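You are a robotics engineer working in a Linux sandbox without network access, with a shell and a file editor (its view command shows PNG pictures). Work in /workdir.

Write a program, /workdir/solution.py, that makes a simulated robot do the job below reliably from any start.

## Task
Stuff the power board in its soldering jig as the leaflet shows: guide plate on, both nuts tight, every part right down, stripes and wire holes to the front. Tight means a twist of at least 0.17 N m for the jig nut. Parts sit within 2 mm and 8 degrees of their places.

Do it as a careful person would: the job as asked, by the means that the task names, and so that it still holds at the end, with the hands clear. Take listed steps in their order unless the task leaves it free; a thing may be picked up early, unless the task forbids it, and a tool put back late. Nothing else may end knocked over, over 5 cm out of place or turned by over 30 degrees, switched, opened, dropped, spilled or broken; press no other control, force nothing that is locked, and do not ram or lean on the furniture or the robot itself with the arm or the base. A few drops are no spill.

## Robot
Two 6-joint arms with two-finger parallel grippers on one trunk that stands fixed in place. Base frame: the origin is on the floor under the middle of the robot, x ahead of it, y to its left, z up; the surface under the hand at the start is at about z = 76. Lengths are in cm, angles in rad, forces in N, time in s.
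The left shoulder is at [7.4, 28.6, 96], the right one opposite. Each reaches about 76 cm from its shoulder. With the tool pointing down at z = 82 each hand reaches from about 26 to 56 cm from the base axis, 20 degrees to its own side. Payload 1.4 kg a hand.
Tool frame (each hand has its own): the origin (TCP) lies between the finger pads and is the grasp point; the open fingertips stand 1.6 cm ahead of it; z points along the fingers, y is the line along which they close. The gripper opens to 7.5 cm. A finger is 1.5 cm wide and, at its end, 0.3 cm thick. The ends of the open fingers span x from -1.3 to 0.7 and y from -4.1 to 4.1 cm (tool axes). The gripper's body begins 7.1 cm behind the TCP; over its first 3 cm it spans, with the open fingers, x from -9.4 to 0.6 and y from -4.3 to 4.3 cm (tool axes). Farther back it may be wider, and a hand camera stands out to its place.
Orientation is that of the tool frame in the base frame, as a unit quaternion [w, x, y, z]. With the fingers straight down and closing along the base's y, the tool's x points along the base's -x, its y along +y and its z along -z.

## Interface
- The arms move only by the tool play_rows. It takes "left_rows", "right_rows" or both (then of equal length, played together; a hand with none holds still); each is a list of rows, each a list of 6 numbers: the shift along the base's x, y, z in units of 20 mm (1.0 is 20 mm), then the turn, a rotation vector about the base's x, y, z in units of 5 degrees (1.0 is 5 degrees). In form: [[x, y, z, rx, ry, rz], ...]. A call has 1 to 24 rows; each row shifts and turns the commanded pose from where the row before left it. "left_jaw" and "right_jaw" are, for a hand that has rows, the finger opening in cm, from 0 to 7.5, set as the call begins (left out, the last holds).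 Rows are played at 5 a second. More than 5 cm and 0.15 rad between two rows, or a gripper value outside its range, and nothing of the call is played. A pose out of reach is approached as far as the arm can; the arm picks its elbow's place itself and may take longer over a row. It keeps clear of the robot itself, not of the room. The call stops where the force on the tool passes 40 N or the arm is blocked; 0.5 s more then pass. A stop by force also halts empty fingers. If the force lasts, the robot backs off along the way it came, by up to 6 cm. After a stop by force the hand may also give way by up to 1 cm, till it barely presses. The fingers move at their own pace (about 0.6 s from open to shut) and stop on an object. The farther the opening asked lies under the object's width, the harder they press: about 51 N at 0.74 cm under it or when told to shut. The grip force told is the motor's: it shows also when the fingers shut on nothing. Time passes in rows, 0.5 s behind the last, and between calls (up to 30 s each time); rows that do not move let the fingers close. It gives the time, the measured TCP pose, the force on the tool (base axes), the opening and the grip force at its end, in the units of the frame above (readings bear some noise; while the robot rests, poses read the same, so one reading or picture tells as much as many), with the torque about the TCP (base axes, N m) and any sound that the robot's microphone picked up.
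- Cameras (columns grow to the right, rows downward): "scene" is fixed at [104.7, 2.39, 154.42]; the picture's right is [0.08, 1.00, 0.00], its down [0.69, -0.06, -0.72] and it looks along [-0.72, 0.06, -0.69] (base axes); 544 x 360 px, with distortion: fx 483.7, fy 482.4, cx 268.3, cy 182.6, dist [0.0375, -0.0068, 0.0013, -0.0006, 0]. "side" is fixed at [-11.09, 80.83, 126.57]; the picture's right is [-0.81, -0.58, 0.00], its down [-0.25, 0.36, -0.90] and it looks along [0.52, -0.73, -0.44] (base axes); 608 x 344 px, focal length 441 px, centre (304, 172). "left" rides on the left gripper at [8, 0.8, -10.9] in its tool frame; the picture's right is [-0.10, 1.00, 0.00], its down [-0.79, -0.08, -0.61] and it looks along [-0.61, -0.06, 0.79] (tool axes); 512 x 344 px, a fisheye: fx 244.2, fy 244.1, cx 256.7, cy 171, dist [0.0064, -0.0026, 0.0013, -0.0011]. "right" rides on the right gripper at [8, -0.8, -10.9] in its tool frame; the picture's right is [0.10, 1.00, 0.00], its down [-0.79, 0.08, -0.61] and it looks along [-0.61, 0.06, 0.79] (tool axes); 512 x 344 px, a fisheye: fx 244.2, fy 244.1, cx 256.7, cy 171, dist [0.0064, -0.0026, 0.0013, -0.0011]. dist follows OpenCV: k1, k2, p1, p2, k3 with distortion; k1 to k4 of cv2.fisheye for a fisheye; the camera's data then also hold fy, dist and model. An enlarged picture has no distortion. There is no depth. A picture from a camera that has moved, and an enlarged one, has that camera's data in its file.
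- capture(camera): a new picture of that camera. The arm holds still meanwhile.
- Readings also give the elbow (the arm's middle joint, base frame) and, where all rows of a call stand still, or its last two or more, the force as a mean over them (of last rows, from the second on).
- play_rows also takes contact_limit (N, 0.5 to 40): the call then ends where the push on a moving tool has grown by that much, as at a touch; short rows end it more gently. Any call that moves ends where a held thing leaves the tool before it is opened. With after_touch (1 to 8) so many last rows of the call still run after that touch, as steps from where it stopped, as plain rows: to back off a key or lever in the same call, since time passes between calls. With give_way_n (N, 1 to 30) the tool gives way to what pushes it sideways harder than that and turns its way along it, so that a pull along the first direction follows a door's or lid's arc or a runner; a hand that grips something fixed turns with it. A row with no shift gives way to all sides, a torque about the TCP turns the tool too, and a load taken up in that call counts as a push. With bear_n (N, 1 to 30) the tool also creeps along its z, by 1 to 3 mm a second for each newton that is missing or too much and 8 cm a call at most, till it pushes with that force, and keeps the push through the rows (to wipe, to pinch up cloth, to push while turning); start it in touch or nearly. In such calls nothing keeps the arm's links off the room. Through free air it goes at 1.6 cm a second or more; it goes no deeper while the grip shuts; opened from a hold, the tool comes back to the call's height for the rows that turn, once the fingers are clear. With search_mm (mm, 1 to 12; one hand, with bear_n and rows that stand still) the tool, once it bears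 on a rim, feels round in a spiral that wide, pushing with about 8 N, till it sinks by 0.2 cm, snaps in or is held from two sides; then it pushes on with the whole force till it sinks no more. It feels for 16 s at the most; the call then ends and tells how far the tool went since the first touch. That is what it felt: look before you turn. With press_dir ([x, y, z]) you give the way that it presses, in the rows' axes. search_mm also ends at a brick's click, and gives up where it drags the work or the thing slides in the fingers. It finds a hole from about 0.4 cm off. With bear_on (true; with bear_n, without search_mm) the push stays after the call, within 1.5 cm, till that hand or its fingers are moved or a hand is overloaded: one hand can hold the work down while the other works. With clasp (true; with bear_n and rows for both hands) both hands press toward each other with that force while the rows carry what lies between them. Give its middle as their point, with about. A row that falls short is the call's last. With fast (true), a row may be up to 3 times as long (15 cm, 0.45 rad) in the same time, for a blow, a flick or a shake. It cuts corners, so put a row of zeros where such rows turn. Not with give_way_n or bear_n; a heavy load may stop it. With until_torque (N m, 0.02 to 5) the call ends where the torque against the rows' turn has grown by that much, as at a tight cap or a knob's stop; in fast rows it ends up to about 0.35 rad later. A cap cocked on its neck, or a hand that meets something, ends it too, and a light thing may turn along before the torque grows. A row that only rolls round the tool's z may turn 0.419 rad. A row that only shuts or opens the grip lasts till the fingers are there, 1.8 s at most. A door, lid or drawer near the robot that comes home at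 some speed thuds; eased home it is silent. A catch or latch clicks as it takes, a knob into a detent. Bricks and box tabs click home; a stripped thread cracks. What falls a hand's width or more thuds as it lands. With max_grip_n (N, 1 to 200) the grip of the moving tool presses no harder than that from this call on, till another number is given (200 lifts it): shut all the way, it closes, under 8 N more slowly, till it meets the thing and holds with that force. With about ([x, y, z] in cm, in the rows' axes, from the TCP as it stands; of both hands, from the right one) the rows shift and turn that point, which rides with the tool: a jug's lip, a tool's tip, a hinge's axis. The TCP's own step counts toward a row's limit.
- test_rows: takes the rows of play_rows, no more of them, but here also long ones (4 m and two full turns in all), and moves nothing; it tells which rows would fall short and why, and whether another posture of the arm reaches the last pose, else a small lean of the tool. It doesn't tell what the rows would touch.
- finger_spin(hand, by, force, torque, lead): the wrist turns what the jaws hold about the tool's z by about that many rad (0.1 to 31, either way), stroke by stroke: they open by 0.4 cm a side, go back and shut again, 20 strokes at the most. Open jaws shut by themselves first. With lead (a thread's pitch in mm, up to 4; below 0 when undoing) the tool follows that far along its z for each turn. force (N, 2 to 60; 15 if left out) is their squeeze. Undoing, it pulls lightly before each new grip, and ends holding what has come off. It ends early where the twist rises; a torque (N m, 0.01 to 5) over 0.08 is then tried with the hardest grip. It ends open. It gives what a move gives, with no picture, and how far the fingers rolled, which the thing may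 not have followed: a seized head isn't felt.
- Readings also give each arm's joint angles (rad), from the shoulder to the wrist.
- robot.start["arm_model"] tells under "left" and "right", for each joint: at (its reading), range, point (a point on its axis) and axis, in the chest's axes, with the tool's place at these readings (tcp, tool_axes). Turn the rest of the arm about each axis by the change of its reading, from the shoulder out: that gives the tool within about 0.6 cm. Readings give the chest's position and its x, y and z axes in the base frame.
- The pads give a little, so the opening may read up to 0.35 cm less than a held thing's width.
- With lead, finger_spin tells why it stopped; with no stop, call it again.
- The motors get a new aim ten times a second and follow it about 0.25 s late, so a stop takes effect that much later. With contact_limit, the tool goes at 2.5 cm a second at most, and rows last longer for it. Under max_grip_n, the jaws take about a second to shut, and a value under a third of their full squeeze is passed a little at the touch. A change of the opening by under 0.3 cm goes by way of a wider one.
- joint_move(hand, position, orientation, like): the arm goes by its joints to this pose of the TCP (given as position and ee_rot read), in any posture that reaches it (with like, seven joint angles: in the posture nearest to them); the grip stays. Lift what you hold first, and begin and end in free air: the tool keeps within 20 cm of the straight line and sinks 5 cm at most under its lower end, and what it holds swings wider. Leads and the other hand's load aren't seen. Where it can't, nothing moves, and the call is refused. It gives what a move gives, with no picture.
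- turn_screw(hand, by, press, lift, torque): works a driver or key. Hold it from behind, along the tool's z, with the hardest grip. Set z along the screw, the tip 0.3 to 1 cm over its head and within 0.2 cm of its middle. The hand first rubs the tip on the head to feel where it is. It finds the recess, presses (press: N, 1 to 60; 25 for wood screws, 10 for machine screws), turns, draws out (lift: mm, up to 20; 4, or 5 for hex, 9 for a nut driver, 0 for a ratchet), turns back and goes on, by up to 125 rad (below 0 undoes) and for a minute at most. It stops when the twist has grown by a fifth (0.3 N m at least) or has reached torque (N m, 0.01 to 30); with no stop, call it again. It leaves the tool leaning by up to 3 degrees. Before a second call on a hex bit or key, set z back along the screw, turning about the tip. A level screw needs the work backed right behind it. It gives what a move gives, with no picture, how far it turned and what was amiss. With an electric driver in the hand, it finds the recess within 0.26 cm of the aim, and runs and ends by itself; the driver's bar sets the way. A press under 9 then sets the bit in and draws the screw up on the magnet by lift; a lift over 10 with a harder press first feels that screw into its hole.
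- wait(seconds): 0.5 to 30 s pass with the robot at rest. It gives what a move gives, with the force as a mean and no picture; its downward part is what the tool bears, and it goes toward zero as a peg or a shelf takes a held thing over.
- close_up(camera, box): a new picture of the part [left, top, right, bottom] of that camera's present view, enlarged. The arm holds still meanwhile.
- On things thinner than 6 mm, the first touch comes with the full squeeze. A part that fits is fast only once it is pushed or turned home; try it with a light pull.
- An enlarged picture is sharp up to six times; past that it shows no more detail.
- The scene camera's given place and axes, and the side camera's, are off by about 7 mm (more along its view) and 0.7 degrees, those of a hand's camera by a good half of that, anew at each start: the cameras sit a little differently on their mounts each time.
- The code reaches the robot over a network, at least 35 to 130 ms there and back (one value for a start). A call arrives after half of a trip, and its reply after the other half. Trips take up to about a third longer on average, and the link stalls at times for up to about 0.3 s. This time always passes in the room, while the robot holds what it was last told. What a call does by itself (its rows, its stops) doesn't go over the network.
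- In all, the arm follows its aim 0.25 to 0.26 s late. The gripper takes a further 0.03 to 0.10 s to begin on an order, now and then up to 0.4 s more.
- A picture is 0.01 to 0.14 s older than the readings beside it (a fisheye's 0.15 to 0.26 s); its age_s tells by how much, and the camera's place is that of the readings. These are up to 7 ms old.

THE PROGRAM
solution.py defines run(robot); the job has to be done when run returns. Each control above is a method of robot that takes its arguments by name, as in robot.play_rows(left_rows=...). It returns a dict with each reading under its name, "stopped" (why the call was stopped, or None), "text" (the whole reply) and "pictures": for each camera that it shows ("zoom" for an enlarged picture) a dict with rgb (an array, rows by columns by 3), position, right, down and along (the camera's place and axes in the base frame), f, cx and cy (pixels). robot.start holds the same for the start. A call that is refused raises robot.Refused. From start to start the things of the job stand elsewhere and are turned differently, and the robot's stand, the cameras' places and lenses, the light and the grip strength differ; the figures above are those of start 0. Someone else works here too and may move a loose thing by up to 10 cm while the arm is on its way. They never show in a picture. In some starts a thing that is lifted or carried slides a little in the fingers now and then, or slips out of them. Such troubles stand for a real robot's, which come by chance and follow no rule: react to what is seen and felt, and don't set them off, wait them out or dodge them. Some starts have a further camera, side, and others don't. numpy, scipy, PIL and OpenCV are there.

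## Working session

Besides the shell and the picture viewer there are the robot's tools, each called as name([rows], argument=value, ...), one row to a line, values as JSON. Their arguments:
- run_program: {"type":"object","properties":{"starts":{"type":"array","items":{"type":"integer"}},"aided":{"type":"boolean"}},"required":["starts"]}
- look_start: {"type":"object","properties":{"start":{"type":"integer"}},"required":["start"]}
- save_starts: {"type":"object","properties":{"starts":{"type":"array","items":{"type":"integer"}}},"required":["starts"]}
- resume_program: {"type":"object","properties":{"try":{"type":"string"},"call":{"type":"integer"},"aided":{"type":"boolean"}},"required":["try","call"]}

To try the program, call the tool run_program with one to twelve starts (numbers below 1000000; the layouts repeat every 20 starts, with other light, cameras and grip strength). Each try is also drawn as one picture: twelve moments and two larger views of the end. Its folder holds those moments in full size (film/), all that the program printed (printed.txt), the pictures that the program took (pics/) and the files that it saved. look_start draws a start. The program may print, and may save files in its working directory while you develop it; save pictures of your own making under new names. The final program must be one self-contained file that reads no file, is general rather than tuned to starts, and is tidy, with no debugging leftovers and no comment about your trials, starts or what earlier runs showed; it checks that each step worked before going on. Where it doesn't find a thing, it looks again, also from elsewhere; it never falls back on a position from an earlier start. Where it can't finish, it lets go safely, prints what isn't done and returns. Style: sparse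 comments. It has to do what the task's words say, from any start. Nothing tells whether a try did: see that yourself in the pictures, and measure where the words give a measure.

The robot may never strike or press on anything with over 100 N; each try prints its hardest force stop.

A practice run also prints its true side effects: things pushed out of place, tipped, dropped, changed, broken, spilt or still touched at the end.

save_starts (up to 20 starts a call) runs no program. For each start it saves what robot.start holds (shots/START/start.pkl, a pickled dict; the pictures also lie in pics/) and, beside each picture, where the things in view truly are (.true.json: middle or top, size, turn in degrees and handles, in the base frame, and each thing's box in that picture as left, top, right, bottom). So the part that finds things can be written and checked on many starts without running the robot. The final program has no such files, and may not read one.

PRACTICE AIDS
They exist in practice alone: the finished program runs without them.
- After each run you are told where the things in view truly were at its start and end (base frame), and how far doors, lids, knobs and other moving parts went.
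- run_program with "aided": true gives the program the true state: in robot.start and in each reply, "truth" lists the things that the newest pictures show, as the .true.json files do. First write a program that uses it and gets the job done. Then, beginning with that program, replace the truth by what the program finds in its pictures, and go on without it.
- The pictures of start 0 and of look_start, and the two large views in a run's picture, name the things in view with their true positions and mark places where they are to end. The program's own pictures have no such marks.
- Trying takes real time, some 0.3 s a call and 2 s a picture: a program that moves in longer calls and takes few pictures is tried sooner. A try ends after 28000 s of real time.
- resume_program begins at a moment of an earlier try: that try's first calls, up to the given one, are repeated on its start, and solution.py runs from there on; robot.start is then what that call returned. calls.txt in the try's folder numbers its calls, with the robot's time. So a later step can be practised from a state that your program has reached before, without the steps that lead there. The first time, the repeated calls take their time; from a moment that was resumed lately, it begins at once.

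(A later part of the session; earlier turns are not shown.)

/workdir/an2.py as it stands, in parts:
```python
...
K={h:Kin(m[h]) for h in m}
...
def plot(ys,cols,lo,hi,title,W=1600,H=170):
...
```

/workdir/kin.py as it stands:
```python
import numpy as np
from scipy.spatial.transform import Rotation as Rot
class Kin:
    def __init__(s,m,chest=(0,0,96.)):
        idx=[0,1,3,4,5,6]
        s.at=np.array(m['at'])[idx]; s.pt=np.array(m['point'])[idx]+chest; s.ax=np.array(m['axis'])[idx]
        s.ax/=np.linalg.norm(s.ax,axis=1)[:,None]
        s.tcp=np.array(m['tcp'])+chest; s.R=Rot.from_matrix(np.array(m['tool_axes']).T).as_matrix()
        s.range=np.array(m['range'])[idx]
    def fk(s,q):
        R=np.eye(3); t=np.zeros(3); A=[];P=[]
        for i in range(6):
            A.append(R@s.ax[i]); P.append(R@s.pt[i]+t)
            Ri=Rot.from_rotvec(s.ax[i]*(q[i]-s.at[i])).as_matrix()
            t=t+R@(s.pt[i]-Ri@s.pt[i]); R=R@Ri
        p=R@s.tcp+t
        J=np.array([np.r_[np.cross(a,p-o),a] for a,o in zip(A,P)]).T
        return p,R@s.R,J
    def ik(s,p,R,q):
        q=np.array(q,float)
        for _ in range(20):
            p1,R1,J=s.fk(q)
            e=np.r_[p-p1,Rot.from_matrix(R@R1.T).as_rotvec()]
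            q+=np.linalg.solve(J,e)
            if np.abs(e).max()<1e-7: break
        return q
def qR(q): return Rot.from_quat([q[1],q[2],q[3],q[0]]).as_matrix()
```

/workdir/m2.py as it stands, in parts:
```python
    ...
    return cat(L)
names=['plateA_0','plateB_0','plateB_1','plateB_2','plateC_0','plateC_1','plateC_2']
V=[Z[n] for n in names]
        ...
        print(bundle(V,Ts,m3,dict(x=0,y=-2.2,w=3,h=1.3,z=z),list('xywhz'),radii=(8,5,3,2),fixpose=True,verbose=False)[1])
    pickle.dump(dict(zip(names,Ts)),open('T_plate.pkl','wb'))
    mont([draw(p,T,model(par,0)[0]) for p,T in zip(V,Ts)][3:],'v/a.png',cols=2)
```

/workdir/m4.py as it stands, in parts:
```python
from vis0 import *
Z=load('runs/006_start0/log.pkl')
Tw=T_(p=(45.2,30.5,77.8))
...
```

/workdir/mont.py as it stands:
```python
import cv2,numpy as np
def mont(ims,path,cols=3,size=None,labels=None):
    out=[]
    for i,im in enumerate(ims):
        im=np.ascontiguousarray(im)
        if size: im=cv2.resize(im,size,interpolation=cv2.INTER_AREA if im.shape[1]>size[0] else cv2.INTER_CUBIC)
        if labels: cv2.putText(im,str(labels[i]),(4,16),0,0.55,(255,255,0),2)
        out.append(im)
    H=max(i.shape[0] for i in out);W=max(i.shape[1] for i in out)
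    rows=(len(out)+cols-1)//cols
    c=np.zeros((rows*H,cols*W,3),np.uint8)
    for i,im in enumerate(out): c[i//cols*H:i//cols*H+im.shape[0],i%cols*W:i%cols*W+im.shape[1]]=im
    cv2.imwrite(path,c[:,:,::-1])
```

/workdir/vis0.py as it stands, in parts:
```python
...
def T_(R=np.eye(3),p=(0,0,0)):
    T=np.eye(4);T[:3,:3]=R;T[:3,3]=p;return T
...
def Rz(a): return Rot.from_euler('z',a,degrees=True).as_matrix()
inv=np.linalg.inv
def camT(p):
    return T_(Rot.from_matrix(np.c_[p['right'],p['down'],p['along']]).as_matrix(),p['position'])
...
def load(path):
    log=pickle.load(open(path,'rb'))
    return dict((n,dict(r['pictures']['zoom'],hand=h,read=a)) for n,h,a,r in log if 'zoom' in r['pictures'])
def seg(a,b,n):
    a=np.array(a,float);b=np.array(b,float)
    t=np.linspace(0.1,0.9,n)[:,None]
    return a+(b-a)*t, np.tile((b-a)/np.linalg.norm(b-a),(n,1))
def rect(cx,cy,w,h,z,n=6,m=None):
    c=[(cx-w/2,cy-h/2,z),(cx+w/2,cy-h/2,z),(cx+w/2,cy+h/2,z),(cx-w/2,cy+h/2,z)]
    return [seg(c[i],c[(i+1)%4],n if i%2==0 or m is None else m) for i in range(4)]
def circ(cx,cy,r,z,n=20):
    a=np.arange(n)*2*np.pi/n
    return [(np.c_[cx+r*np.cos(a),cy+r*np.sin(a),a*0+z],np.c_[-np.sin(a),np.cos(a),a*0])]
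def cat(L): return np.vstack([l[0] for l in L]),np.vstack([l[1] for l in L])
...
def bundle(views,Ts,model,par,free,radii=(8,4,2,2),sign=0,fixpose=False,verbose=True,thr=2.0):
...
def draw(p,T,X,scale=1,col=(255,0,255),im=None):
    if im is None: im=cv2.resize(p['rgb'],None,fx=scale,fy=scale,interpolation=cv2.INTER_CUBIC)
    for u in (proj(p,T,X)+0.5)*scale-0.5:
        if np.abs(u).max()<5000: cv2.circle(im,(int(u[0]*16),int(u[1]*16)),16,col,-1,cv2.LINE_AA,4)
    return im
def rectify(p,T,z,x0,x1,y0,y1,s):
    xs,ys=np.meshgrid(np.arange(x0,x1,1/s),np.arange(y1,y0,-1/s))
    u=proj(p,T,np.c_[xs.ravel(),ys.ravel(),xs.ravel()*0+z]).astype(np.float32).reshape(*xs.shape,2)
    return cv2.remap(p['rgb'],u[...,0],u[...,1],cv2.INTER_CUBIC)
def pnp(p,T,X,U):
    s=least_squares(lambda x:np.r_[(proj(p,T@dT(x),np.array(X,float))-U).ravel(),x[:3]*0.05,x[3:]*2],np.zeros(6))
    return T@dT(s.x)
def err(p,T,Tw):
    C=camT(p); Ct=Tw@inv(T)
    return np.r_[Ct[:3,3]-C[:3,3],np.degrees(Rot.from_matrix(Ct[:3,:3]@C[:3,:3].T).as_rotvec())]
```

```bash
cd /workdir; cat > an3.py <<'EOF'
import pickle,sys,numpy as np,cv2
from kin import *
np.set_printoptions(linewidth=250,suppress=True,precision=1)
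m,q0,log=pickle.load(open(sys.argv[1],'rb'))
h='right';K=Kin(m[h])
def est(r):
    q=np.array(r[h+'_joint angles'])[[0,1,3,4,5,6]]
    return q
last=None
out={}
for tag,qs,r in log:
    q=(est(r)-q0)*1000
    if tag=='centre': print('centre',q)
    elif tag!='go':
        j=int(tag[4] if tag[0]=='r' else tag[5])
        out.setdefault(tag,[]).append(((qs[0]-q0)[j]*1000,q[j],np.abs(np.delete(q-last,j)).max()))
    last=q
for k,v in out.items():
    v=np.array(v); print(k); print(' c',' '.join('%3.0f'%x for x in v[:,0])); print(' q',' '.join('%3.0f'%x for x in v[:,1]))
EOF
python3 an3.py runs/008_start0/log.pkl
```

```text
centre [-1.1  3.7  2.9 -5.3 -1.8 -1.1]
centre [ 0.9  3.7  8.9 -9.3 -1.8 -1.1]
centre [-4.1  1.7 -9.1  1.7 -1.8 -6.1]
centre [-3.1 -3.3  4.9 -2.3  2.2 -3.1]
centre [-4.1 -8.3 13.9 -5.3 -1.8 -4.1]
centre [ -3.1 -14.3  30.9 -14.3  -1.8  -4.1]
centre [ -3.1 -12.3  27.9 -12.3   0.2   0.9]
centre [ -4.1 -15.3  23.9 -17.3   0.2  -4.1]
centre [ -4.1 -10.3  32.9 -19.3  -1.8  -3.1]
centre [ -4.1 -12.3  20.9 -14.3  -3.8  -4.1]
centre [ -3.1 -17.3  36.9 -21.3  -3.8  -4.1]
centre [ -1.1  -8.3  29.9 -19.3  -1.8   0.9]
centre [ -1.1 -15.3  25.9 -14.3  -1.8  -1.1]
centre [ -1.1 -14.3  36.9 -19.3  -1.8  -3.1]
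ramp0
 c   5   6   8   9  11  12  14  15  17  18  20  21  23  24  26  27  29  30  32  33  17  16  14  13  11  10   8   7   5   4   2   1  -1  -2  -4  -5  -7  -8 -10 -11 -13 -14 -16
 q   1   1   2   2   2   2   2   6   8   9   9  11  11  13  16  18  22  23  23  25  20  20  18  18  18  18  18  18  16  15  13  13  11   9   8   6   4   4   1  -3  -3  -4  -6
ramp1
 c  14  15  17  18  20  21  23  24  26  27  29  30  32  33  35  36  38  39  41  42  44  45  47  48  50  51  53  54  56   8   7   5   4   2   1  -1  -2  -4  -5  -7  -8 -10 -11 -13 -14 -16 -17 -19 -20 -22 -23 -25 -26 -28 -29 -31 -32 -34 -35 -37
 q   6   6   6   6   6   6   6   7   7   7   7   7   7  11  11  11  11  11  14  14  14  18  25  25  27  27  28  30  30  27  27  27  27  27  25  25  25  25  25  23  23  21  21  21  21  18  18  13  13  13  13   7   6   6  -0  -0  -1  -7  -7  -7
ramp2
 c  10  12  13  15  16  18  19  21  22  24  25  27  28  30  31  33  34  36  37  39  40  42  43  45  46  48  12  10   9   7   6   4   3   1  -0  -2  -3  -5  -6  -8  -9 -11 -12 -14 -15 -17 -18 -20 -21 -23 -24 -26 -27 -29
 q  -9  -7   2   7  10  16  16  19  19  21  24  30  33  33  35  37  37  37  37  37  37  37  44  44  44  47  45  45  37  31  28  26  24  24  24  23  19  17  17  17  14  12   9   9   9   9   7   7   5   5   3   2  -5  -7
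ramp3
 c   7   9  10  12  13  15  16  18  19  21  22  24  25  27  28  30  31  33  34  36  37  39  15  13  12  10   9   7   6   4   3   1  -0  -2  -3  -5  -6  -8  -9 -11 -12 -14 -15 -17 -18 -20 -21
 q  -2  -3  -3  -3  -2  -2  -0  -0  -0   7   7   7   7  14  14  14  14  16  19  21  21  21  18  16  16  16  16  16  16  12  11  11  11  11  11   5   5   4   4  -0  -0  -0  -7 -10 -10 -12 -12
ramp4
 c   7   8  10  11  13  14  16  17  19  20  22  23  25  26  28  29  31  32  34  35  37  38  15  14  12  11   9   8   6   5   3   2   0  -1  -3  -4  -6  -7  -9 -10 -12 -13 -15 -16 -18 -19 -21
 q   0   0   0   0   0   0   0   5   7   7   7   7   7   7  12  12  12  12  17  17  19  19  16  16  14  14  14  14  14  14  14  14  14   9   9   9   9   9   3   3   3   3   3  -2  -2  -2  -7
ramp5
 c   7   9  10  12  13  15  16  18  19  21  22  24  25  27  28  30  31  33  34  36  37  39  15  13  12  10   9   7   6   4   3   1  -0  -2  -3  -5  -6  -8  -9 -11 -12 -14 -15 -17 -18 -20 -21
 q  -4  -4  -4  -4  -1   1   1   1   1   6   8   8   8  13  13  13  13  16  16  16  23  23  22  22  22  22  18  18  18  18  18  15  15  15  11   9   8   4   4   2   1  -1  -3  -4  -6  -6 -10
pulse0_1
 c   8  10  12  14  16  18  20  22  24  26  -8 -10 -12 -14 -16 -18 -20 -22 -24 -26
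 q  -3  -1  -1  -1  -1  -1  -1  -3  -1   1   1   1  -1  -1  -1  -1  -4  -4  -4  -4
pulse0_2
 c   8  10  12  14  16  18  20  22  24  26  -8 -10 -12 -14 -16 -18 -20 -22 -24 -26
 q  -4  -4  -3  -4  -3  -3   1   2   2   2  -4  -4  -4  -6  -6  -6  -6  -8 -11 -11
pulse1_1
 c  24  29  35  41  46  52  58  63  69  75 -24 -29 -35 -41 -46 -52 -58 -63 -69 -75
 q -10  -8  -8  -8  -7  -7  -3  -3  -3  -1  -3  -3  -3  -5  -7 -17 -22 -22 -26 -31
pulse1_2
 c  24  29  35  41  46  52  58  63  69  75 -24 -29 -35 -41 -46 -52 -58 -63 -69 -75
 q -12 -12  -7  -7   2   7   9  14  16  25  -5  -7 -14 -14 -21 -29 -29 -36 -42 -35
pulse2_1
 c  18  23  27  31  36  40  44  49  53  57 -18 -23 -27 -31 -36 -40 -44 -49 -53 -57
 q  37  37  37  38  40  44  47  42  44  56  38  38  38  35  30  30  28  26  33  14
pulse2_2
 c  18  23  27  31  36  40  44  49  53  57 -18 -23 -27 -31 -36 -40 -44 -49 -53 -57
 q  37  38  44  47  54  56  49  38  51  49  40  26  24  24  19  26  30  38  23  30
pulse3_1
 c  13  16  19  22  25  28  31  34  37  40 -13 -16 -19 -22 -25 -28 -31 -34 -37 -40
 q -14 -14 -14 -14 -14 -12 -12  -7  -7  -5 -15 -19 -19 -21 -22 -22 -24 -28 -29 -31
pulse3_2
 c  13  16  19  22  25  28  31  34  37  40 -13 -16 -19 -22 -25 -28 -31 -34 -37 -40
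 q -17 -15 -17 -12 -12  -7  -7  -2  -2  -0 -10 -17 -17 -22 -22 -29 -28 -31 -26 -29
```

```bash
cd /workdir; cat > an4.py <<'EOF'
import pickle,sys,numpy as np,cv2
from kin import *
np.set_printoptions(linewidth=250,suppress=True,precision=2)
m,q0,log=pickle.load(open(sys.argv[1],'rb'))
h='right';K=Kin(m[h])
QC=[];QM=[];TAU=[];P=[]
for tag,qs,r in log:
    q=np.array(r[h+'_joint angles'])[[0,1,3,4,5,6]]
    pf,Rf,J=K.fk(q)
    TAU.append(J.T@np.r_[np.array(r[h+'_ft_force'])/100,r[h+'_wrist_torque']]);QC.append((qs[-1]-q0)*1000);QM.append((q-q0)*1000);P.append(r[h+'_position'])
QC,QM,TAU,P=map(np.array,(QC,QM,TAU,P))
exec(open('an2.py').read().split('QC=np.array(QC)')[1].split('\n',1)[1].split('ims=[]')[0])
ims=[];n=300
for j in range(6):
    ims.append(plot([QC[:n,j],QM[:n,j],-TAU[:n,j]*[12,12,12,12,50,50][j]],[(255,0,0),(0,0,255),(0,160,0)],-60,60,f'j{j}',H=200))
cv2.imwrite('v/a.png',np.vstack(ims))
idx=[i for i,l in enumerate(log) if l[0]=='ramp3']
for i in idx[:24]: print(QC[i],QM[i],P[i],log[i][2]['clock'])
EOF
python3 an4.py runs/008_start0/log.pkl
```

```text
[0.  0.  0.  7.2 0.  0. ] [-3.1  -3.31  4.93 -2.3   0.23 -3.13] [ 42.98 -18.15  85.03] 155.0
[0.  0.  0.  8.7 0.  0. ] [-3.1  -3.31  4.93 -3.3   0.23 -3.13] [ 43.   -18.17  85.02] 155.8
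[ 0.   0.   0.  10.2  0.   0. ] [-4.1  -5.31  4.93 -3.3   0.23 -3.13] [ 43.   -18.18  85.02] 156.6
[ 0.   0.   0.  11.7  0.   0. ] [-4.1  -5.31  4.93 -3.3   0.23 -3.13] [ 43.   -18.18  85.02] 157.4
[ 0.   0.   0.  13.2  0.   0. ] [-4.1  -5.31  6.93 -2.3   0.23 -3.13] [ 42.93 -18.2   85.  ] 158.3
[ 0.   0.   0.  14.7  0.   0. ] [-4.1  -5.31  6.93 -2.3   0.23 -3.13] [ 42.91 -18.21  85.03] 159.1
[ 0.   0.   0.  16.2  0.   0. ] [-3.1  -5.31  6.93 -0.3   0.23 -3.13] [ 42.86 -18.2   85.04] 159.9
[ 0.   0.   0.  17.7  0.   0. ] [-3.1  -5.31  6.93 -0.3   0.23 -3.13] [ 42.84 -18.2   85.04] 160.7
[ 0.   0.   0.  19.2  0.   0. ] [-4.1  -5.31  8.93 -0.3   0.23 -3.13] [ 42.85 -18.23  85.04] 161.6
[ 0.   0.   0.  20.7  0.   0. ] [-1.1  -5.31  8.93  6.7   2.23 -3.13] [ 42.66 -18.19  85.04] 162.4
[ 0.   0.   0.  22.2  0.   0. ] [-1.1  -5.31  8.93  6.7   0.23 -3.13] [ 42.64 -18.16  85.06] 163.2
[ 0.   0.   0.  23.7  0.   0. ] [-1.1  -5.31  8.93  6.7   0.23 -3.13] [ 42.63 -18.16  85.06] 164.0
[ 0.   0.   0.  25.2  0.   0. ] [-1.1  -5.31  8.93  6.7   0.23 -3.13] [ 42.63 -18.18  85.06] 164.8
[ 0.   0.   0.  26.7  0.   0. ] [-4.1  -5.31  8.93 13.7   0.23 -3.13] [ 42.52 -18.32  85.06] 165.7
[ 0.   0.   0.  28.2  0.   0. ] [-3.1  -5.31  8.93 13.7   0.23 -3.13] [ 42.51 -18.31  85.06] 166.5
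[ 0.   0.   0.  29.7  0.   0. ] [-3.1  -5.31  8.93 13.7   0.23 -3.13] [ 42.5  -18.27  85.06] 167.3
[ 0.   0.   0.  31.2  0.   0. ] [-3.1  -5.31  8.93 13.7   0.23 -3.13] [ 42.5  -18.3   85.07] 168.1
[ 0.   0.   0.  32.7  0.   0. ] [-3.1  -5.31  8.93 15.7   0.23 -3.13] [ 42.49 -18.31  85.07] 169.0
[ 0.   0.   0.  34.2  0.   0. ] [-3.1  -5.31  8.93 18.7   0.23 -3.13] [ 42.36 -18.33  85.08] 169.8
[ 0.   0.   0.  35.7  0.   0. ] [-3.1  -5.31  8.93 20.7   0.23 -3.13] [ 42.34 -18.34  85.09] 170.6
[ 0.   0.   0.  37.2  0.   0. ] [-3.1  -5.31  8.93 20.7   0.23 -3.13] [ 42.34 -18.34  85.09] 171.4
[ 0.   0.   0.  38.7  0.   0. ] [-4.1  -5.31  8.93 20.7   0.23 -3.13] [ 42.34 -18.35  85.09] 172.3
[ 0.   0.   0.  14.8  0.   0. ] [-3.1  -5.31  8.93 17.7   0.23 -3.13] [ 42.41 -18.32  85.09] 173.1
[ 0.   0.   0.  13.3  0.   0. ] [-3.1  -5.31  8.93 15.7   0.23 -3.13] [ 42.41 -18.32  85.09] 173.9
```

View /workdir/v/a.png

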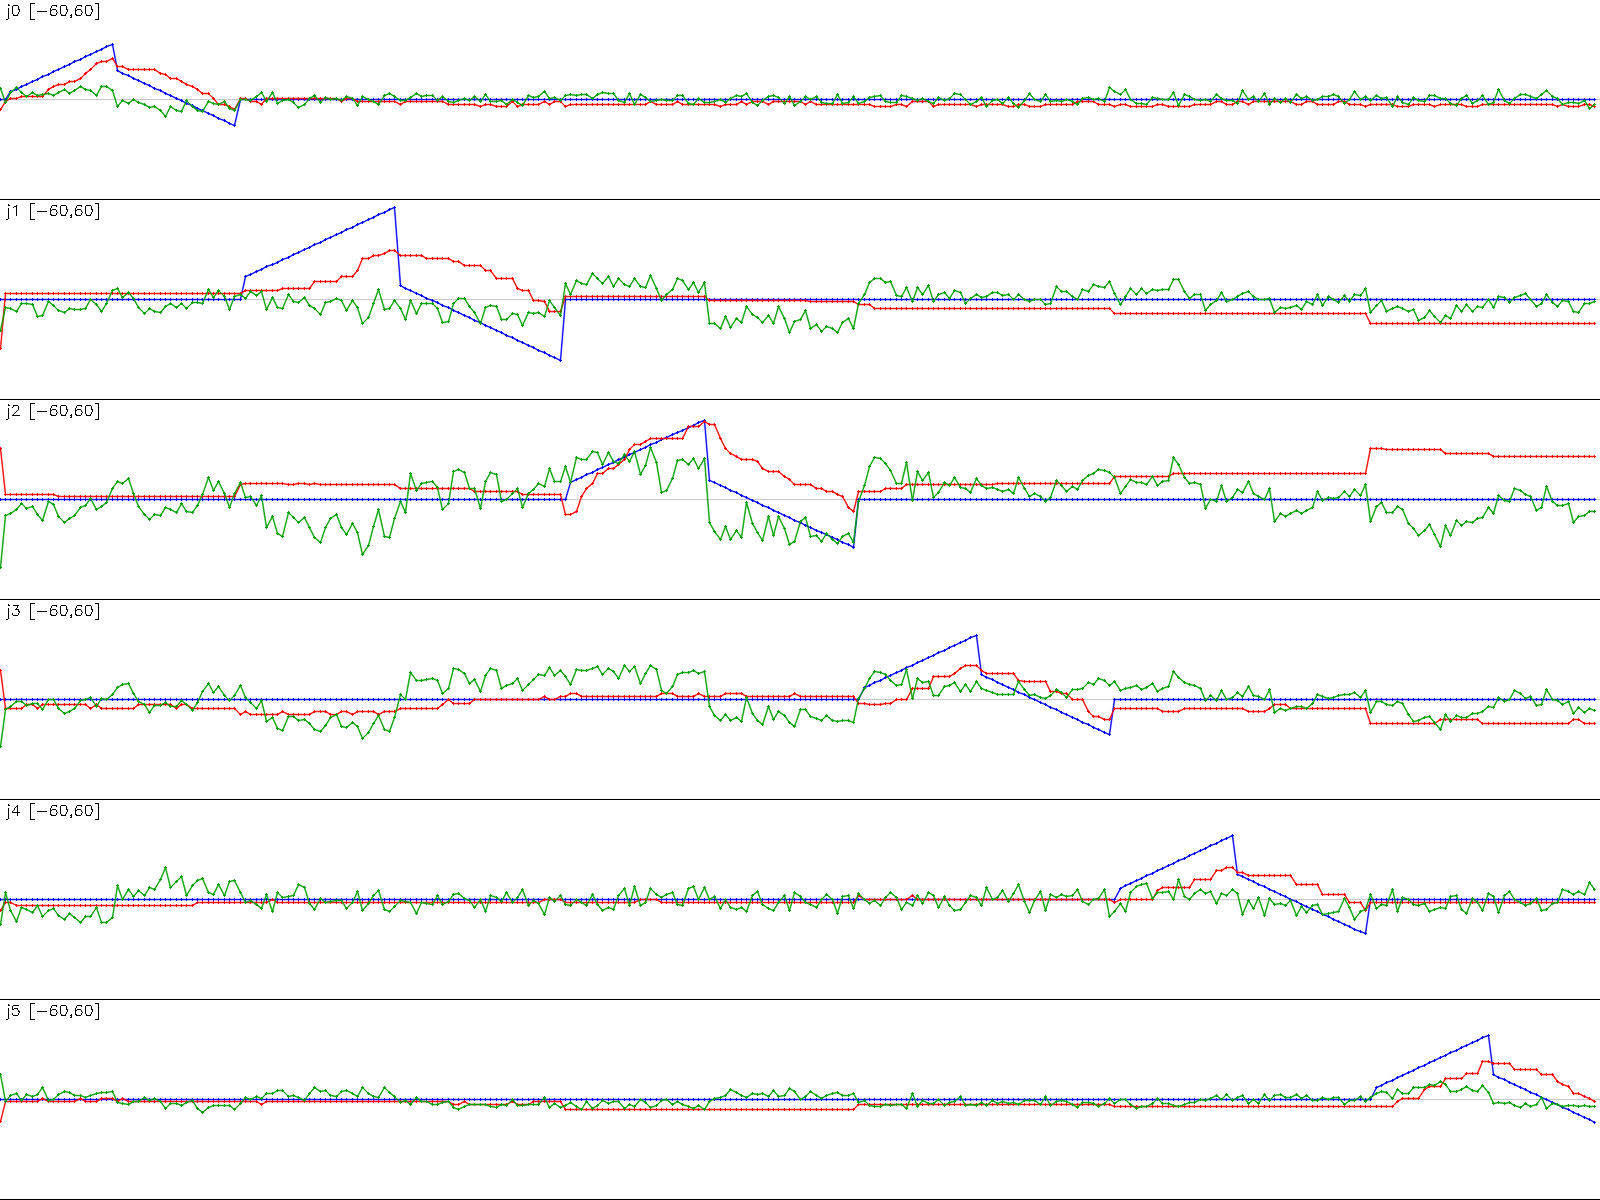

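```bash
cd /workdir; cat > m5.py <<'EOF'
from vis0 import *
Z=load('runs/006_start0/log.pkl')
Tp=pickle.load(open('T_plate.pkl','rb'))
corr=inv(camT(Z['plateA_0']))@T_(p=(45.2,45.5,78.0))@inv(Tp['plateA_0'])
pickle.dump(corr,open('corr.pkl','wb'))
ims=[]
for n in ['jigB_0','jigC_0']:
    p=Z[n]; T=inv(camT(p)@corr)
    im=rectify(p,T,78.6,31,55,-5,25,30)
    for x in range(32,55,2): cv2.line(im,((x-31)*30,0),((x-31)*30,8),(255,255,0));cv2.putText(im,str(x),((x-31)*30-8,20),0,.4,(255,255,0))
    for y in range(-4,25,2): cv2.line(im,(0,(25-y)*30),(8,(25-y)*30),(255,255,0));cv2.putText(im,str(y),(10,(25-y)*30+4),0,.4,(255,255,0))
    ims.append(np.clip((im/255.)**0.7*255,0,255).astype(np.uint8))
mont(ims,'v/a.png',cols=2)
g=lambda im:np.clip((im/255.)**0.6*280,0,255).astype(np.uint8)
mont([g(Z[n]['rgb']) for n in ['jigB_1','jigB_2','jigE_0']],'v/b.png',cols=3)
EOF
python3 m5.py
```

```text
(no output)
```

View /workdir/v/a.png

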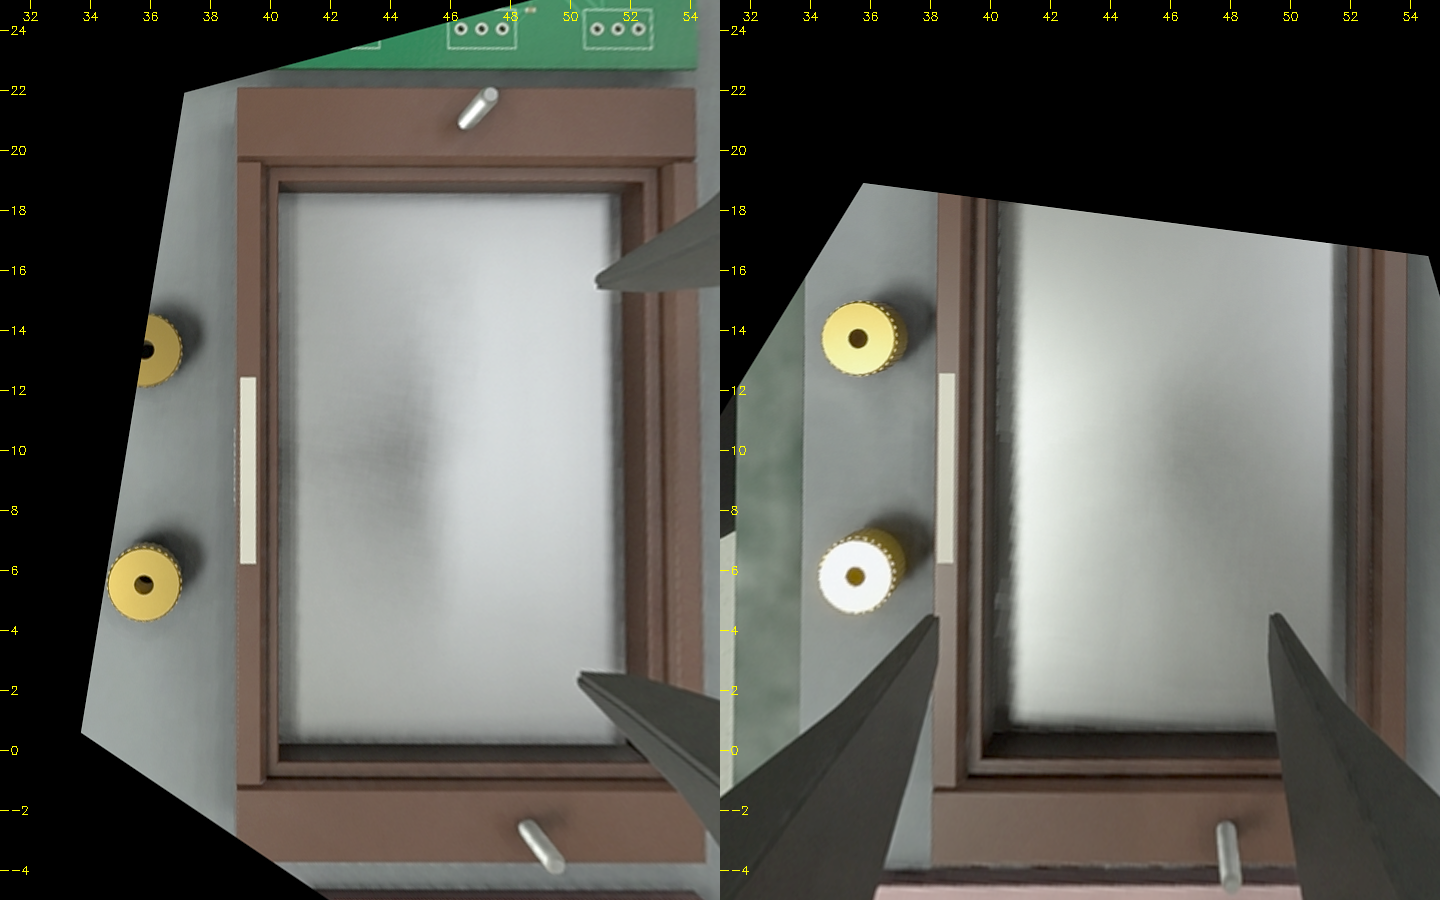

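View /workdir/v/b.png

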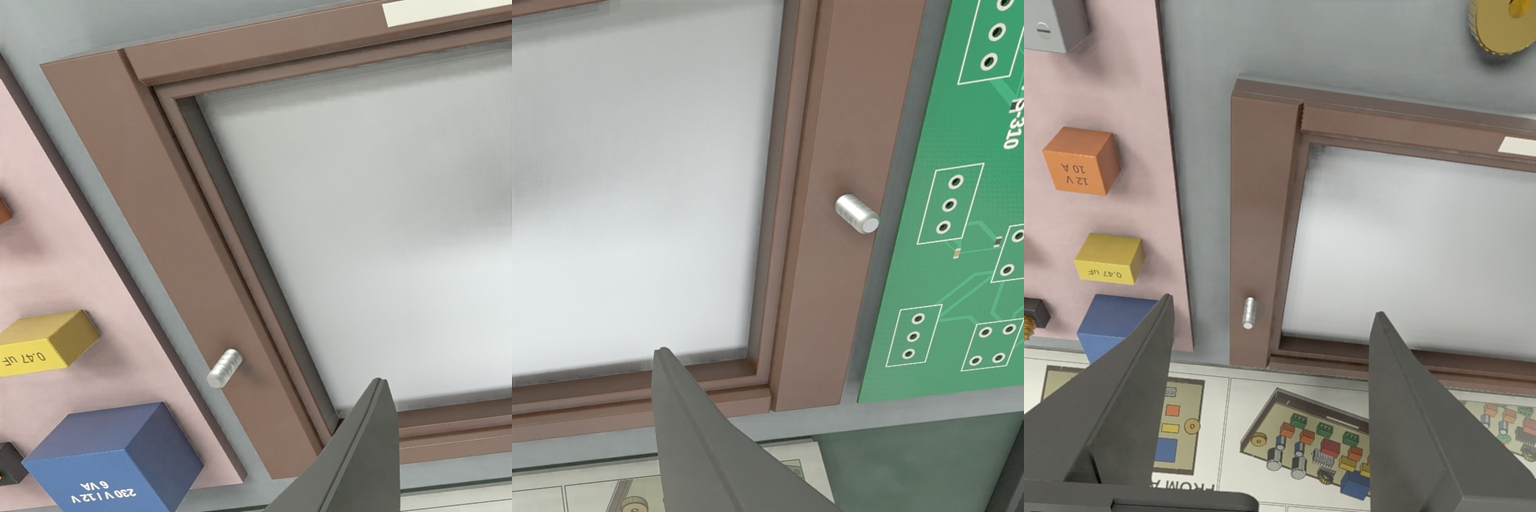

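```bash
cd /workdir; cat > m6.py <<'EOF'
from vis0 import *
f=lambda d:{k:round(float(v),3) for k,v in d.items()}
Z=load('runs/006_start0/log.pkl')
for p in Z.values(): p['rgb']=np.clip((p['rgb']/255.)**0.6*280,0,255).astype(np.uint8)
corr=pickle.load(open('corr.pkl','rb'))
Tw=T_(Rz(-90),(46.2,9.4,79))
par=dict(W=25.2,H=15,lw=6,lh=.5,ly=-7.15,hs=1.6,rs=.2,rb=.3)
def sil(x,y,r,z0,z1,c):
    d=np.array([c[0]-x,c[1]-y]);L=np.linalg.norm(d);d/=L;n=np.array([-d[1],d[0]]);k=r/L
    return [seg((*(np.array([x,y])+r*(k*d+s*np.sqrt(1-k*k)*n)),z0),(*(np.array([x,y])+r*(k*d+s*np.sqrt(1-k*k)*n)),z1),6) for s in (1,-1)]
def model(a,c):
    L=rect(0,0,a['W'],a['H'],0,30,20)+rect(0,a['ly'],a['lw'],a['lh'],0,10,3)
    for x,y in ((-11.4,0),(11.4,1.8)): L+=circ(x,y,a['rs'],a['hs'],12)+sil(x,y,a['rb'],.2,1.3,c)
    return cat(L)
def init(p,X,U): return pnp(p,inv(camT(p)@(corr if p['hand']=='left' else np.eye(4)))@Tw,X,np.array(U))
Ts={}
Ts['jigB_0']=init(Z['jigB_0'],[(-12.6,-7.5,0),(-11.4,0,0),(11.4,1.8,0),(-3,-6.9,0),(3,-6.9,0),(-12.6,7.5,0)],[(1720-1216,55),(1665-1216,227),(1303-1216,307),(1506-1216,110),(1385-1216,133),(1666-1216,328)])
Ts['jigB_1']=Ts['jigB_2']=Ts['jigB_0']
Ts['jigD_0']=init(Z['jigD_0'],[(-11.4,0,0),(11.4,1.8,0),(-3,-6.9,0),(3,-6.9,0),(-3,-7.4,0),(3,-7.4,0)],[(453,1253-1024),(87,1322-1024),(306,1161-1024),(163,1184-1024),(305,1150-1024),(159,1173-1024)])
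Ts['jigE_0']=init(Z['jigE_0'],[(12.6,-7.5,0),(11.4,1.8,0),(12.6,7.5,0),(3,-6.9,0),(3,-7.4,0)],[(1232-1024,97),(1250-1024,301),(1230-1024,367),(1498-1024,151),(1503-1024,137)])
Ts['jigE_1']=Ts['jigE_0']
Ts['jigA_0']=init(Z['jigA_0'],[(-12.6,-7.5,0),(-11.4,0,0),(-12.6,7.5,0),(-3,-6.9,0),(-3,-7.4,0)],[(283,101),(279,288),(310,397),(54,163),(49,148)])
Ts['jigA_1']=Ts['jigA_0']
names=list(Ts);V=[Z[n] for n in names];Ts=list(Ts.values())
Ts,par=bundle(V,Ts,model,par,list(par),radii=(8,6,4,3,2,2));print(f(par))
for n,p,T in zip(names,V,Ts): print(n,err(p,T,Tw))
pickle.dump((names,Ts,par),open('T_jig.pkl','wb'))
mont([draw(p,T,model(par,inv(T)[:3,3])[0]) for p,T in zip(V,Ts)][1:],'v/a.png',cols=4,size=(420,420))
ims=[]
for i in (1,2,5,7):
    for z in (0,):
        im=rectify(V[i],Ts[i],z,*((8,13,-1,7.6) if i in(1,5) else (-13,-8,-1,7.6)),70);ims.append(im)
mont(ims,'v/b.png',cols=4)
EOF
python3 m6.py
```

```text
r 8 n 759 med 0.329 inl 0.72
r 6 n 766 med 0.201 inl 0.76
r 4 n 762 med 0.149 inl 0.82
r 3 n 761 med 0.118 inl 0.84
r 2 n 758 med 0.107 inl 0.87
r 2 n 760 med 0.107 inl 0.87
{'W': 24.987, 'H': 15.033, 'lw': 5.996, 'lh': 0.512, 'ly': -7.15, 'hs': 1.641, 'rs': 0.25, 'rb': 0.296}
jigB_0 [-0.116  0.025 -0.561  0.281  0.073 -2.371]
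jigB_1 [-0.105  0.011 -0.522  0.345  0.143 -2.396]
jigB_2 [-0.072 -0.04  -0.555  0.413  0.188 -2.303]
jigD_0 [-0.198  0.108 -0.797  1.69   0.202 -2.182]
jigE_0 [ 0.029 -0.619 -0.124 -1.938  1.512 -0.362]
jigE_1 [-2.377 -1.177 -3.095 -1.109 -9.783  0.786]
jigA_0 [-0.121  0.068 -0.488 -0.028  0.019 -2.363]
jigA_1 [ 1.477 -0.635  0.088  1.941  5.291 -2.028]
```

View /workdir/v/a.png

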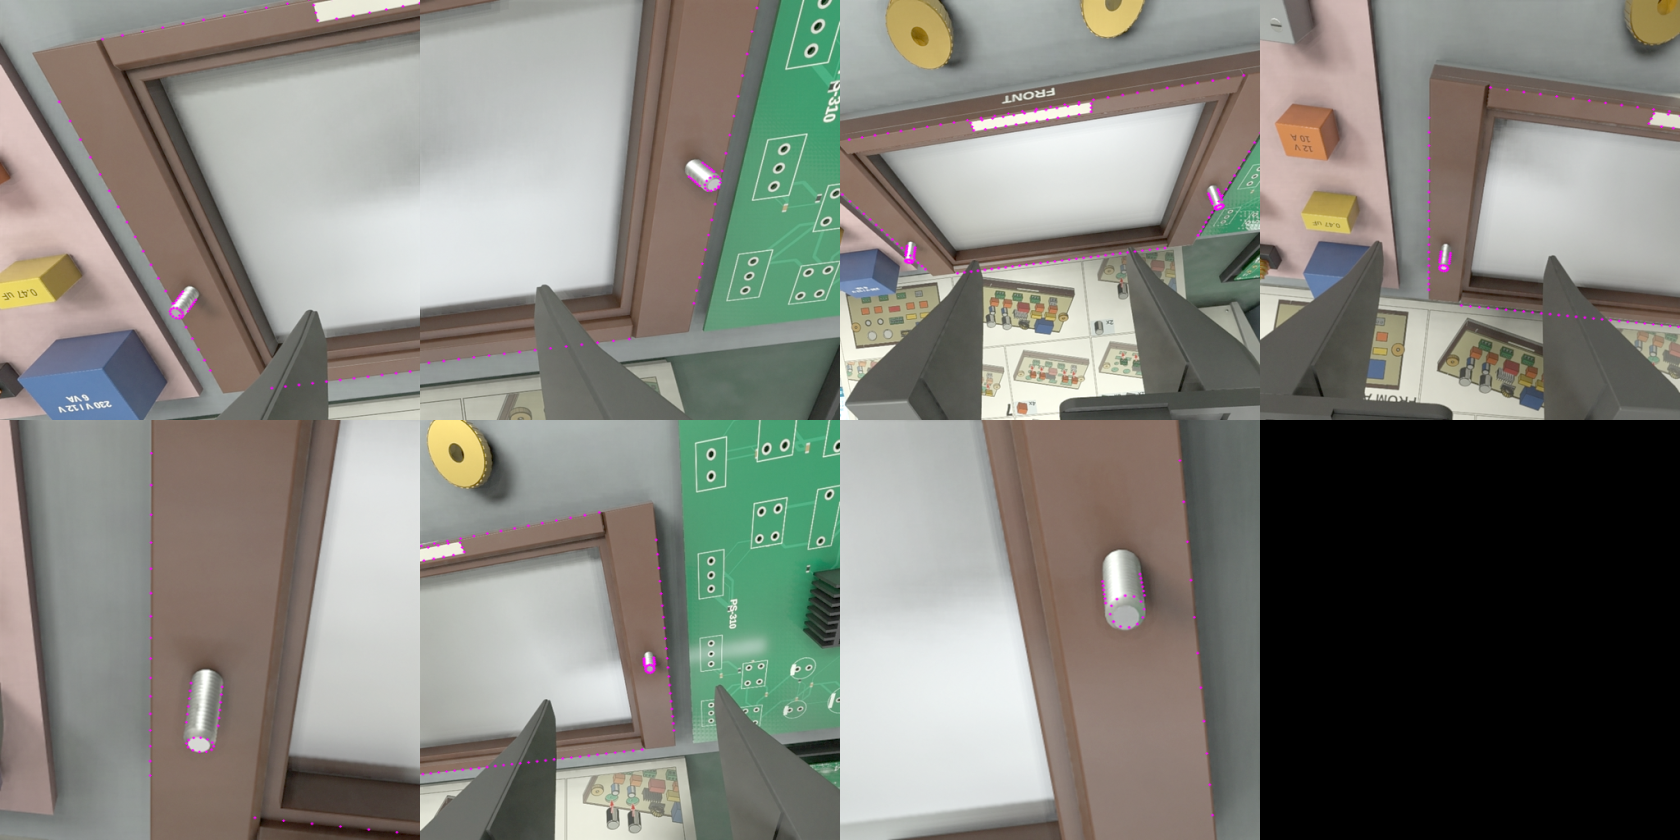

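```bash
cd /workdir; cat > reach2.py <<'EOF'
import pickle,sys,numpy as np
from kin import *
np.set_printoptions(linewidth=200,suppress=True,precision=2)
m=pickle.load(open('shots/0/start.pkl','rb'))['arm_model']
K={h:Kin(m[h]) for h in m}
DOWN = np.diag([-1.,1,-1])
def Rz(a): return Rot.from_euler('z',a,degrees=True).as_matrix()
def Ry(a): return Rot.from_euler('y',a,degrees=True).as_matrix()
def ik(h,p,R):
    k=K[h];sg=1 if h=='right' else -1
    p=np.array(p,float); b=np.array([6,-30*sg])
    az=np.arctan2(p[1]-b[1],p[0]-b[0]); 
    yaw=np.arctan2(-R[1,0],-R[0,0]); 
    q=np.array([az*sg,.7,1.3,1.0,1.57,((az-yaw+np.pi)%(2*np.pi)-np.pi)*sg])
    for _ in range(40):
        p1,R1,J=k.fk(q); e=np.r_[p-p1,Rot.from_matrix(R@R1.T).as_rotvec()*20]; J=J*np.array([1,1,1,20,20,20])[:,None]
        d=J.T@np.linalg.solve(J@J.T+0.05*np.eye(6),e); q+=d*min(1,0.3/np.abs(d).max()); q[2]=max(q[2],.3)
        if np.abs(e).max()<1e-3: return q
    return None
def ok(h,p,R,el=0.65):
    q=ik(h,p,R); r=K[h].range
    return q is not None and q[2]>el and (q>r[:,0]+.06).all() and (q<r[:,1]-.06).all()
if __name__=='__main__':
  parts={'t1':((37.6,-8.4),(41.1,16.7)),'t2':((37.6,-14.8),(41.1,11.9)),'t3':((37.6,-21.6),(41.1,7.1)),'t4':((37.6,-27.6),(41.1,2.3)),
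  'r1':((42.2,-8.4),(44,17.5)),'r2':((42.2,-14.8),(44,13.9)),'r3':((42.2,-21.6),(44,5.1)),'r4':((42.2,-27.6),(44,1.5)),
  'f1':((47,-8.4),(46.8,17.5)),'f2':((47,-14.8),(46.8,13.7)),'s1':((47.2,-21.6),(47.2,5.1)),'s2':((47.2,-27.6),(47.2,1.7)),
  'tr':((52.4,-8.4),(50.2,16.7)),'ch':((52.4,-15.2),(51,11.5)),'L1':((52.4,-21.6),(50.7,6.5)),'L2':((52.4,-27.6),(50.7,2.1))}
  for n,(a,b) in parts.items():
    s=n+': '
    for h in K:
        for yaw in (0,90,-90)+((30,60,-30,-60) if n[0] in 'sL' else ()):
            def mt(p,zs):
                for t in range(0,56,3):
                    if all(ok(h,(*p,z),Rz(yaw)@Ry(-t)@DOWN) for z in zs): return t
                return 99
            ta=mt(a,(82,)); tb=mt(b,(85,)) if ta<99 else 99
            if max(ta,tb)<99: s+=f'{h[0]}{yaw:+d}:{ta}/{tb}  '
    print(s,flush=True)
EOF
time python3 reach2.py
```

```text
t1: l+0:6/0  l-90:6/0  r+0:0/42  r+90:0/33  
t2: l+0:27/0  l-90:21/0  r+0:0/27  r+90:0/24  
t3: l-90:36/0  r+0:0/12  r+90:0/12  
t4: l-90:51/0  r+0:0/3  r+90:0/0  
r1: l+0:15/0  l-90:15/0  r+0:0/51  r+90:0/42  
r2: l+0:36/0  l-90:30/0  r+0:0/39  r+90:0/33  
r3: l-90:45/0  r+0:0/15  r+90:0/15  
r4: r+0:0/9  r+90:0/6  
f1: l+0:27/0  l-90:27/0  r+0:0/54  r+90:0/48  
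f2: l+0:45/0  l-90:42/0  r+0:0/42  r+90:0/42  
s1: l-30:48/6  l-60:48/6  r+0:0/21  r+90:0/24  r+30:0/21  r+60:0/21  r-30:0/39  
s2: r+0:0/15  r+90:0/18  r+30:0/15  r+60:0/15  r-30:0/21  
tr: l+0:39/0  l-90:45/0  
ch: r+0:6/45  r+90:0/48  
L1: r+0:0/33  r+90:0/39  r+30:0/27  r+60:0/30  
L2: r+0:0/24  r+90:0/30  r+30:0/21  r+60:0/24  r-30:0/39  
real	1m1.728s
user	1m1.751s
sys	0m0.116s
```

```bash
cd /workdir; cat > solution.py <<'EOF'
import numpy as np, cv2, pickle, time
from scipy.spatial.transform import Rotation as Rot
DOWN = np.diag([-1.,1,-1])
def Rz(a): return Rot.from_euler('z',a,degrees=True).as_matrix()
def Ry(a): return Rot.from_euler('y',a,degrees=True).as_matrix()
def run(robot):
    t0=time.time()
    st = {'r':robot.start}
    log=[]
    def pose(h):
        r=st['r']; q=r[h+'_ee_rot']
        return np.array(r[h+'_position']), Rot.from_quat([q[1],q[2],q[3],q[0]]).as_matrix()
    cmd={h:pose(h) for h in ('left','right')}
    def goto(h,p,R,jaw=None):
        p0,R0=cmd[h]
        d=np.array(p)-p0; w=Rot.from_matrix(R@R0.T).as_rotvec()
        n=int(max(np.ceil(np.linalg.norm(d)/3.5),np.ceil(np.linalg.norm(w)/0.14),2))
        row=list(d/n/2)+list(np.degrees(w)/n/5)
        kw={h+'_rows':[row]*n+[[0]*6]*3}
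        if jaw is not None: kw[h+'_jaw']=jaw
        st['r']=robot.play_rows(**kw)
        cmd[h]=(np.array(p,float),R)
    def snap(h,name,boxes=(),full=False):
        if full:
            r=robot.capture(camera=h)
            log.append((name,h,st['r'],r))
        for i,b in enumerate(boxes):
            r=robot.close_up(camera=h,box=b)
            log.append((name+'_'+str(i),h,st['r'],r))
    def sq(cx,cy,s): return [cx-s//2,cy-s//2,cx+s//2,cy+s//2]
    goto('right',[38,-20,96],DOWN); snap('right','surveyR',[sq(256,150,300)],True)
    goto('left',[38,30,96],DOWN); snap('left','surveyL',[sq(256,150,300)],True)
    goto('left',[42,45.5,87],DOWN); snap('left','plateA',[sq(256,130,240)])
    goto('left',[42,30.5,87],DOWN); snap('left','boardA',[sq(256,130,240)])
    goto('left',[45,9.5,86],Rz(-90)@DOWN); snap('left','jigC',[sq(256,130,260)])
    goto('left',[42,9.5,87],DOWN); snap('left','jigB',[sq(256,130,260)])
    for j in (7.5,5,2.5,0.0):
        goto('left',[42,9.5,87],DOWN,j); snap('left','fL%g'%j,[sq(256,170,160)])
    goto('left',[38,-6,86],Ry(-10)@DOWN,7.5); snap('left','foamL',[sq(256,130,240)])
    goto('left',[34,28,96],DOWN)
    goto('right',[42,-18,87],DOWN); snap('right','foamA',[sq(256,130,260)])
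    goto('right',[47,-18,85],Ry(-20)@DOWN); snap('right','foamB',[sq(256,130,260)])
    goto('right',[43,7,87],Ry(-22)@DOWN); snap('right','jigR',[sq(256,130,260)])
    goto('right',[42,-18,87],DOWN)
    for j in (7.5,5,2.5,0.0):
        goto('right',[42,-18,87],DOWN,j); snap('right','fR%g'%j,[sq(256,170,160)])
    pickle.dump(log,open('log.pkl','wb'))
    print('wall',t0%10000,time.time()-t0)
EOF
```

```text
(no output)
```

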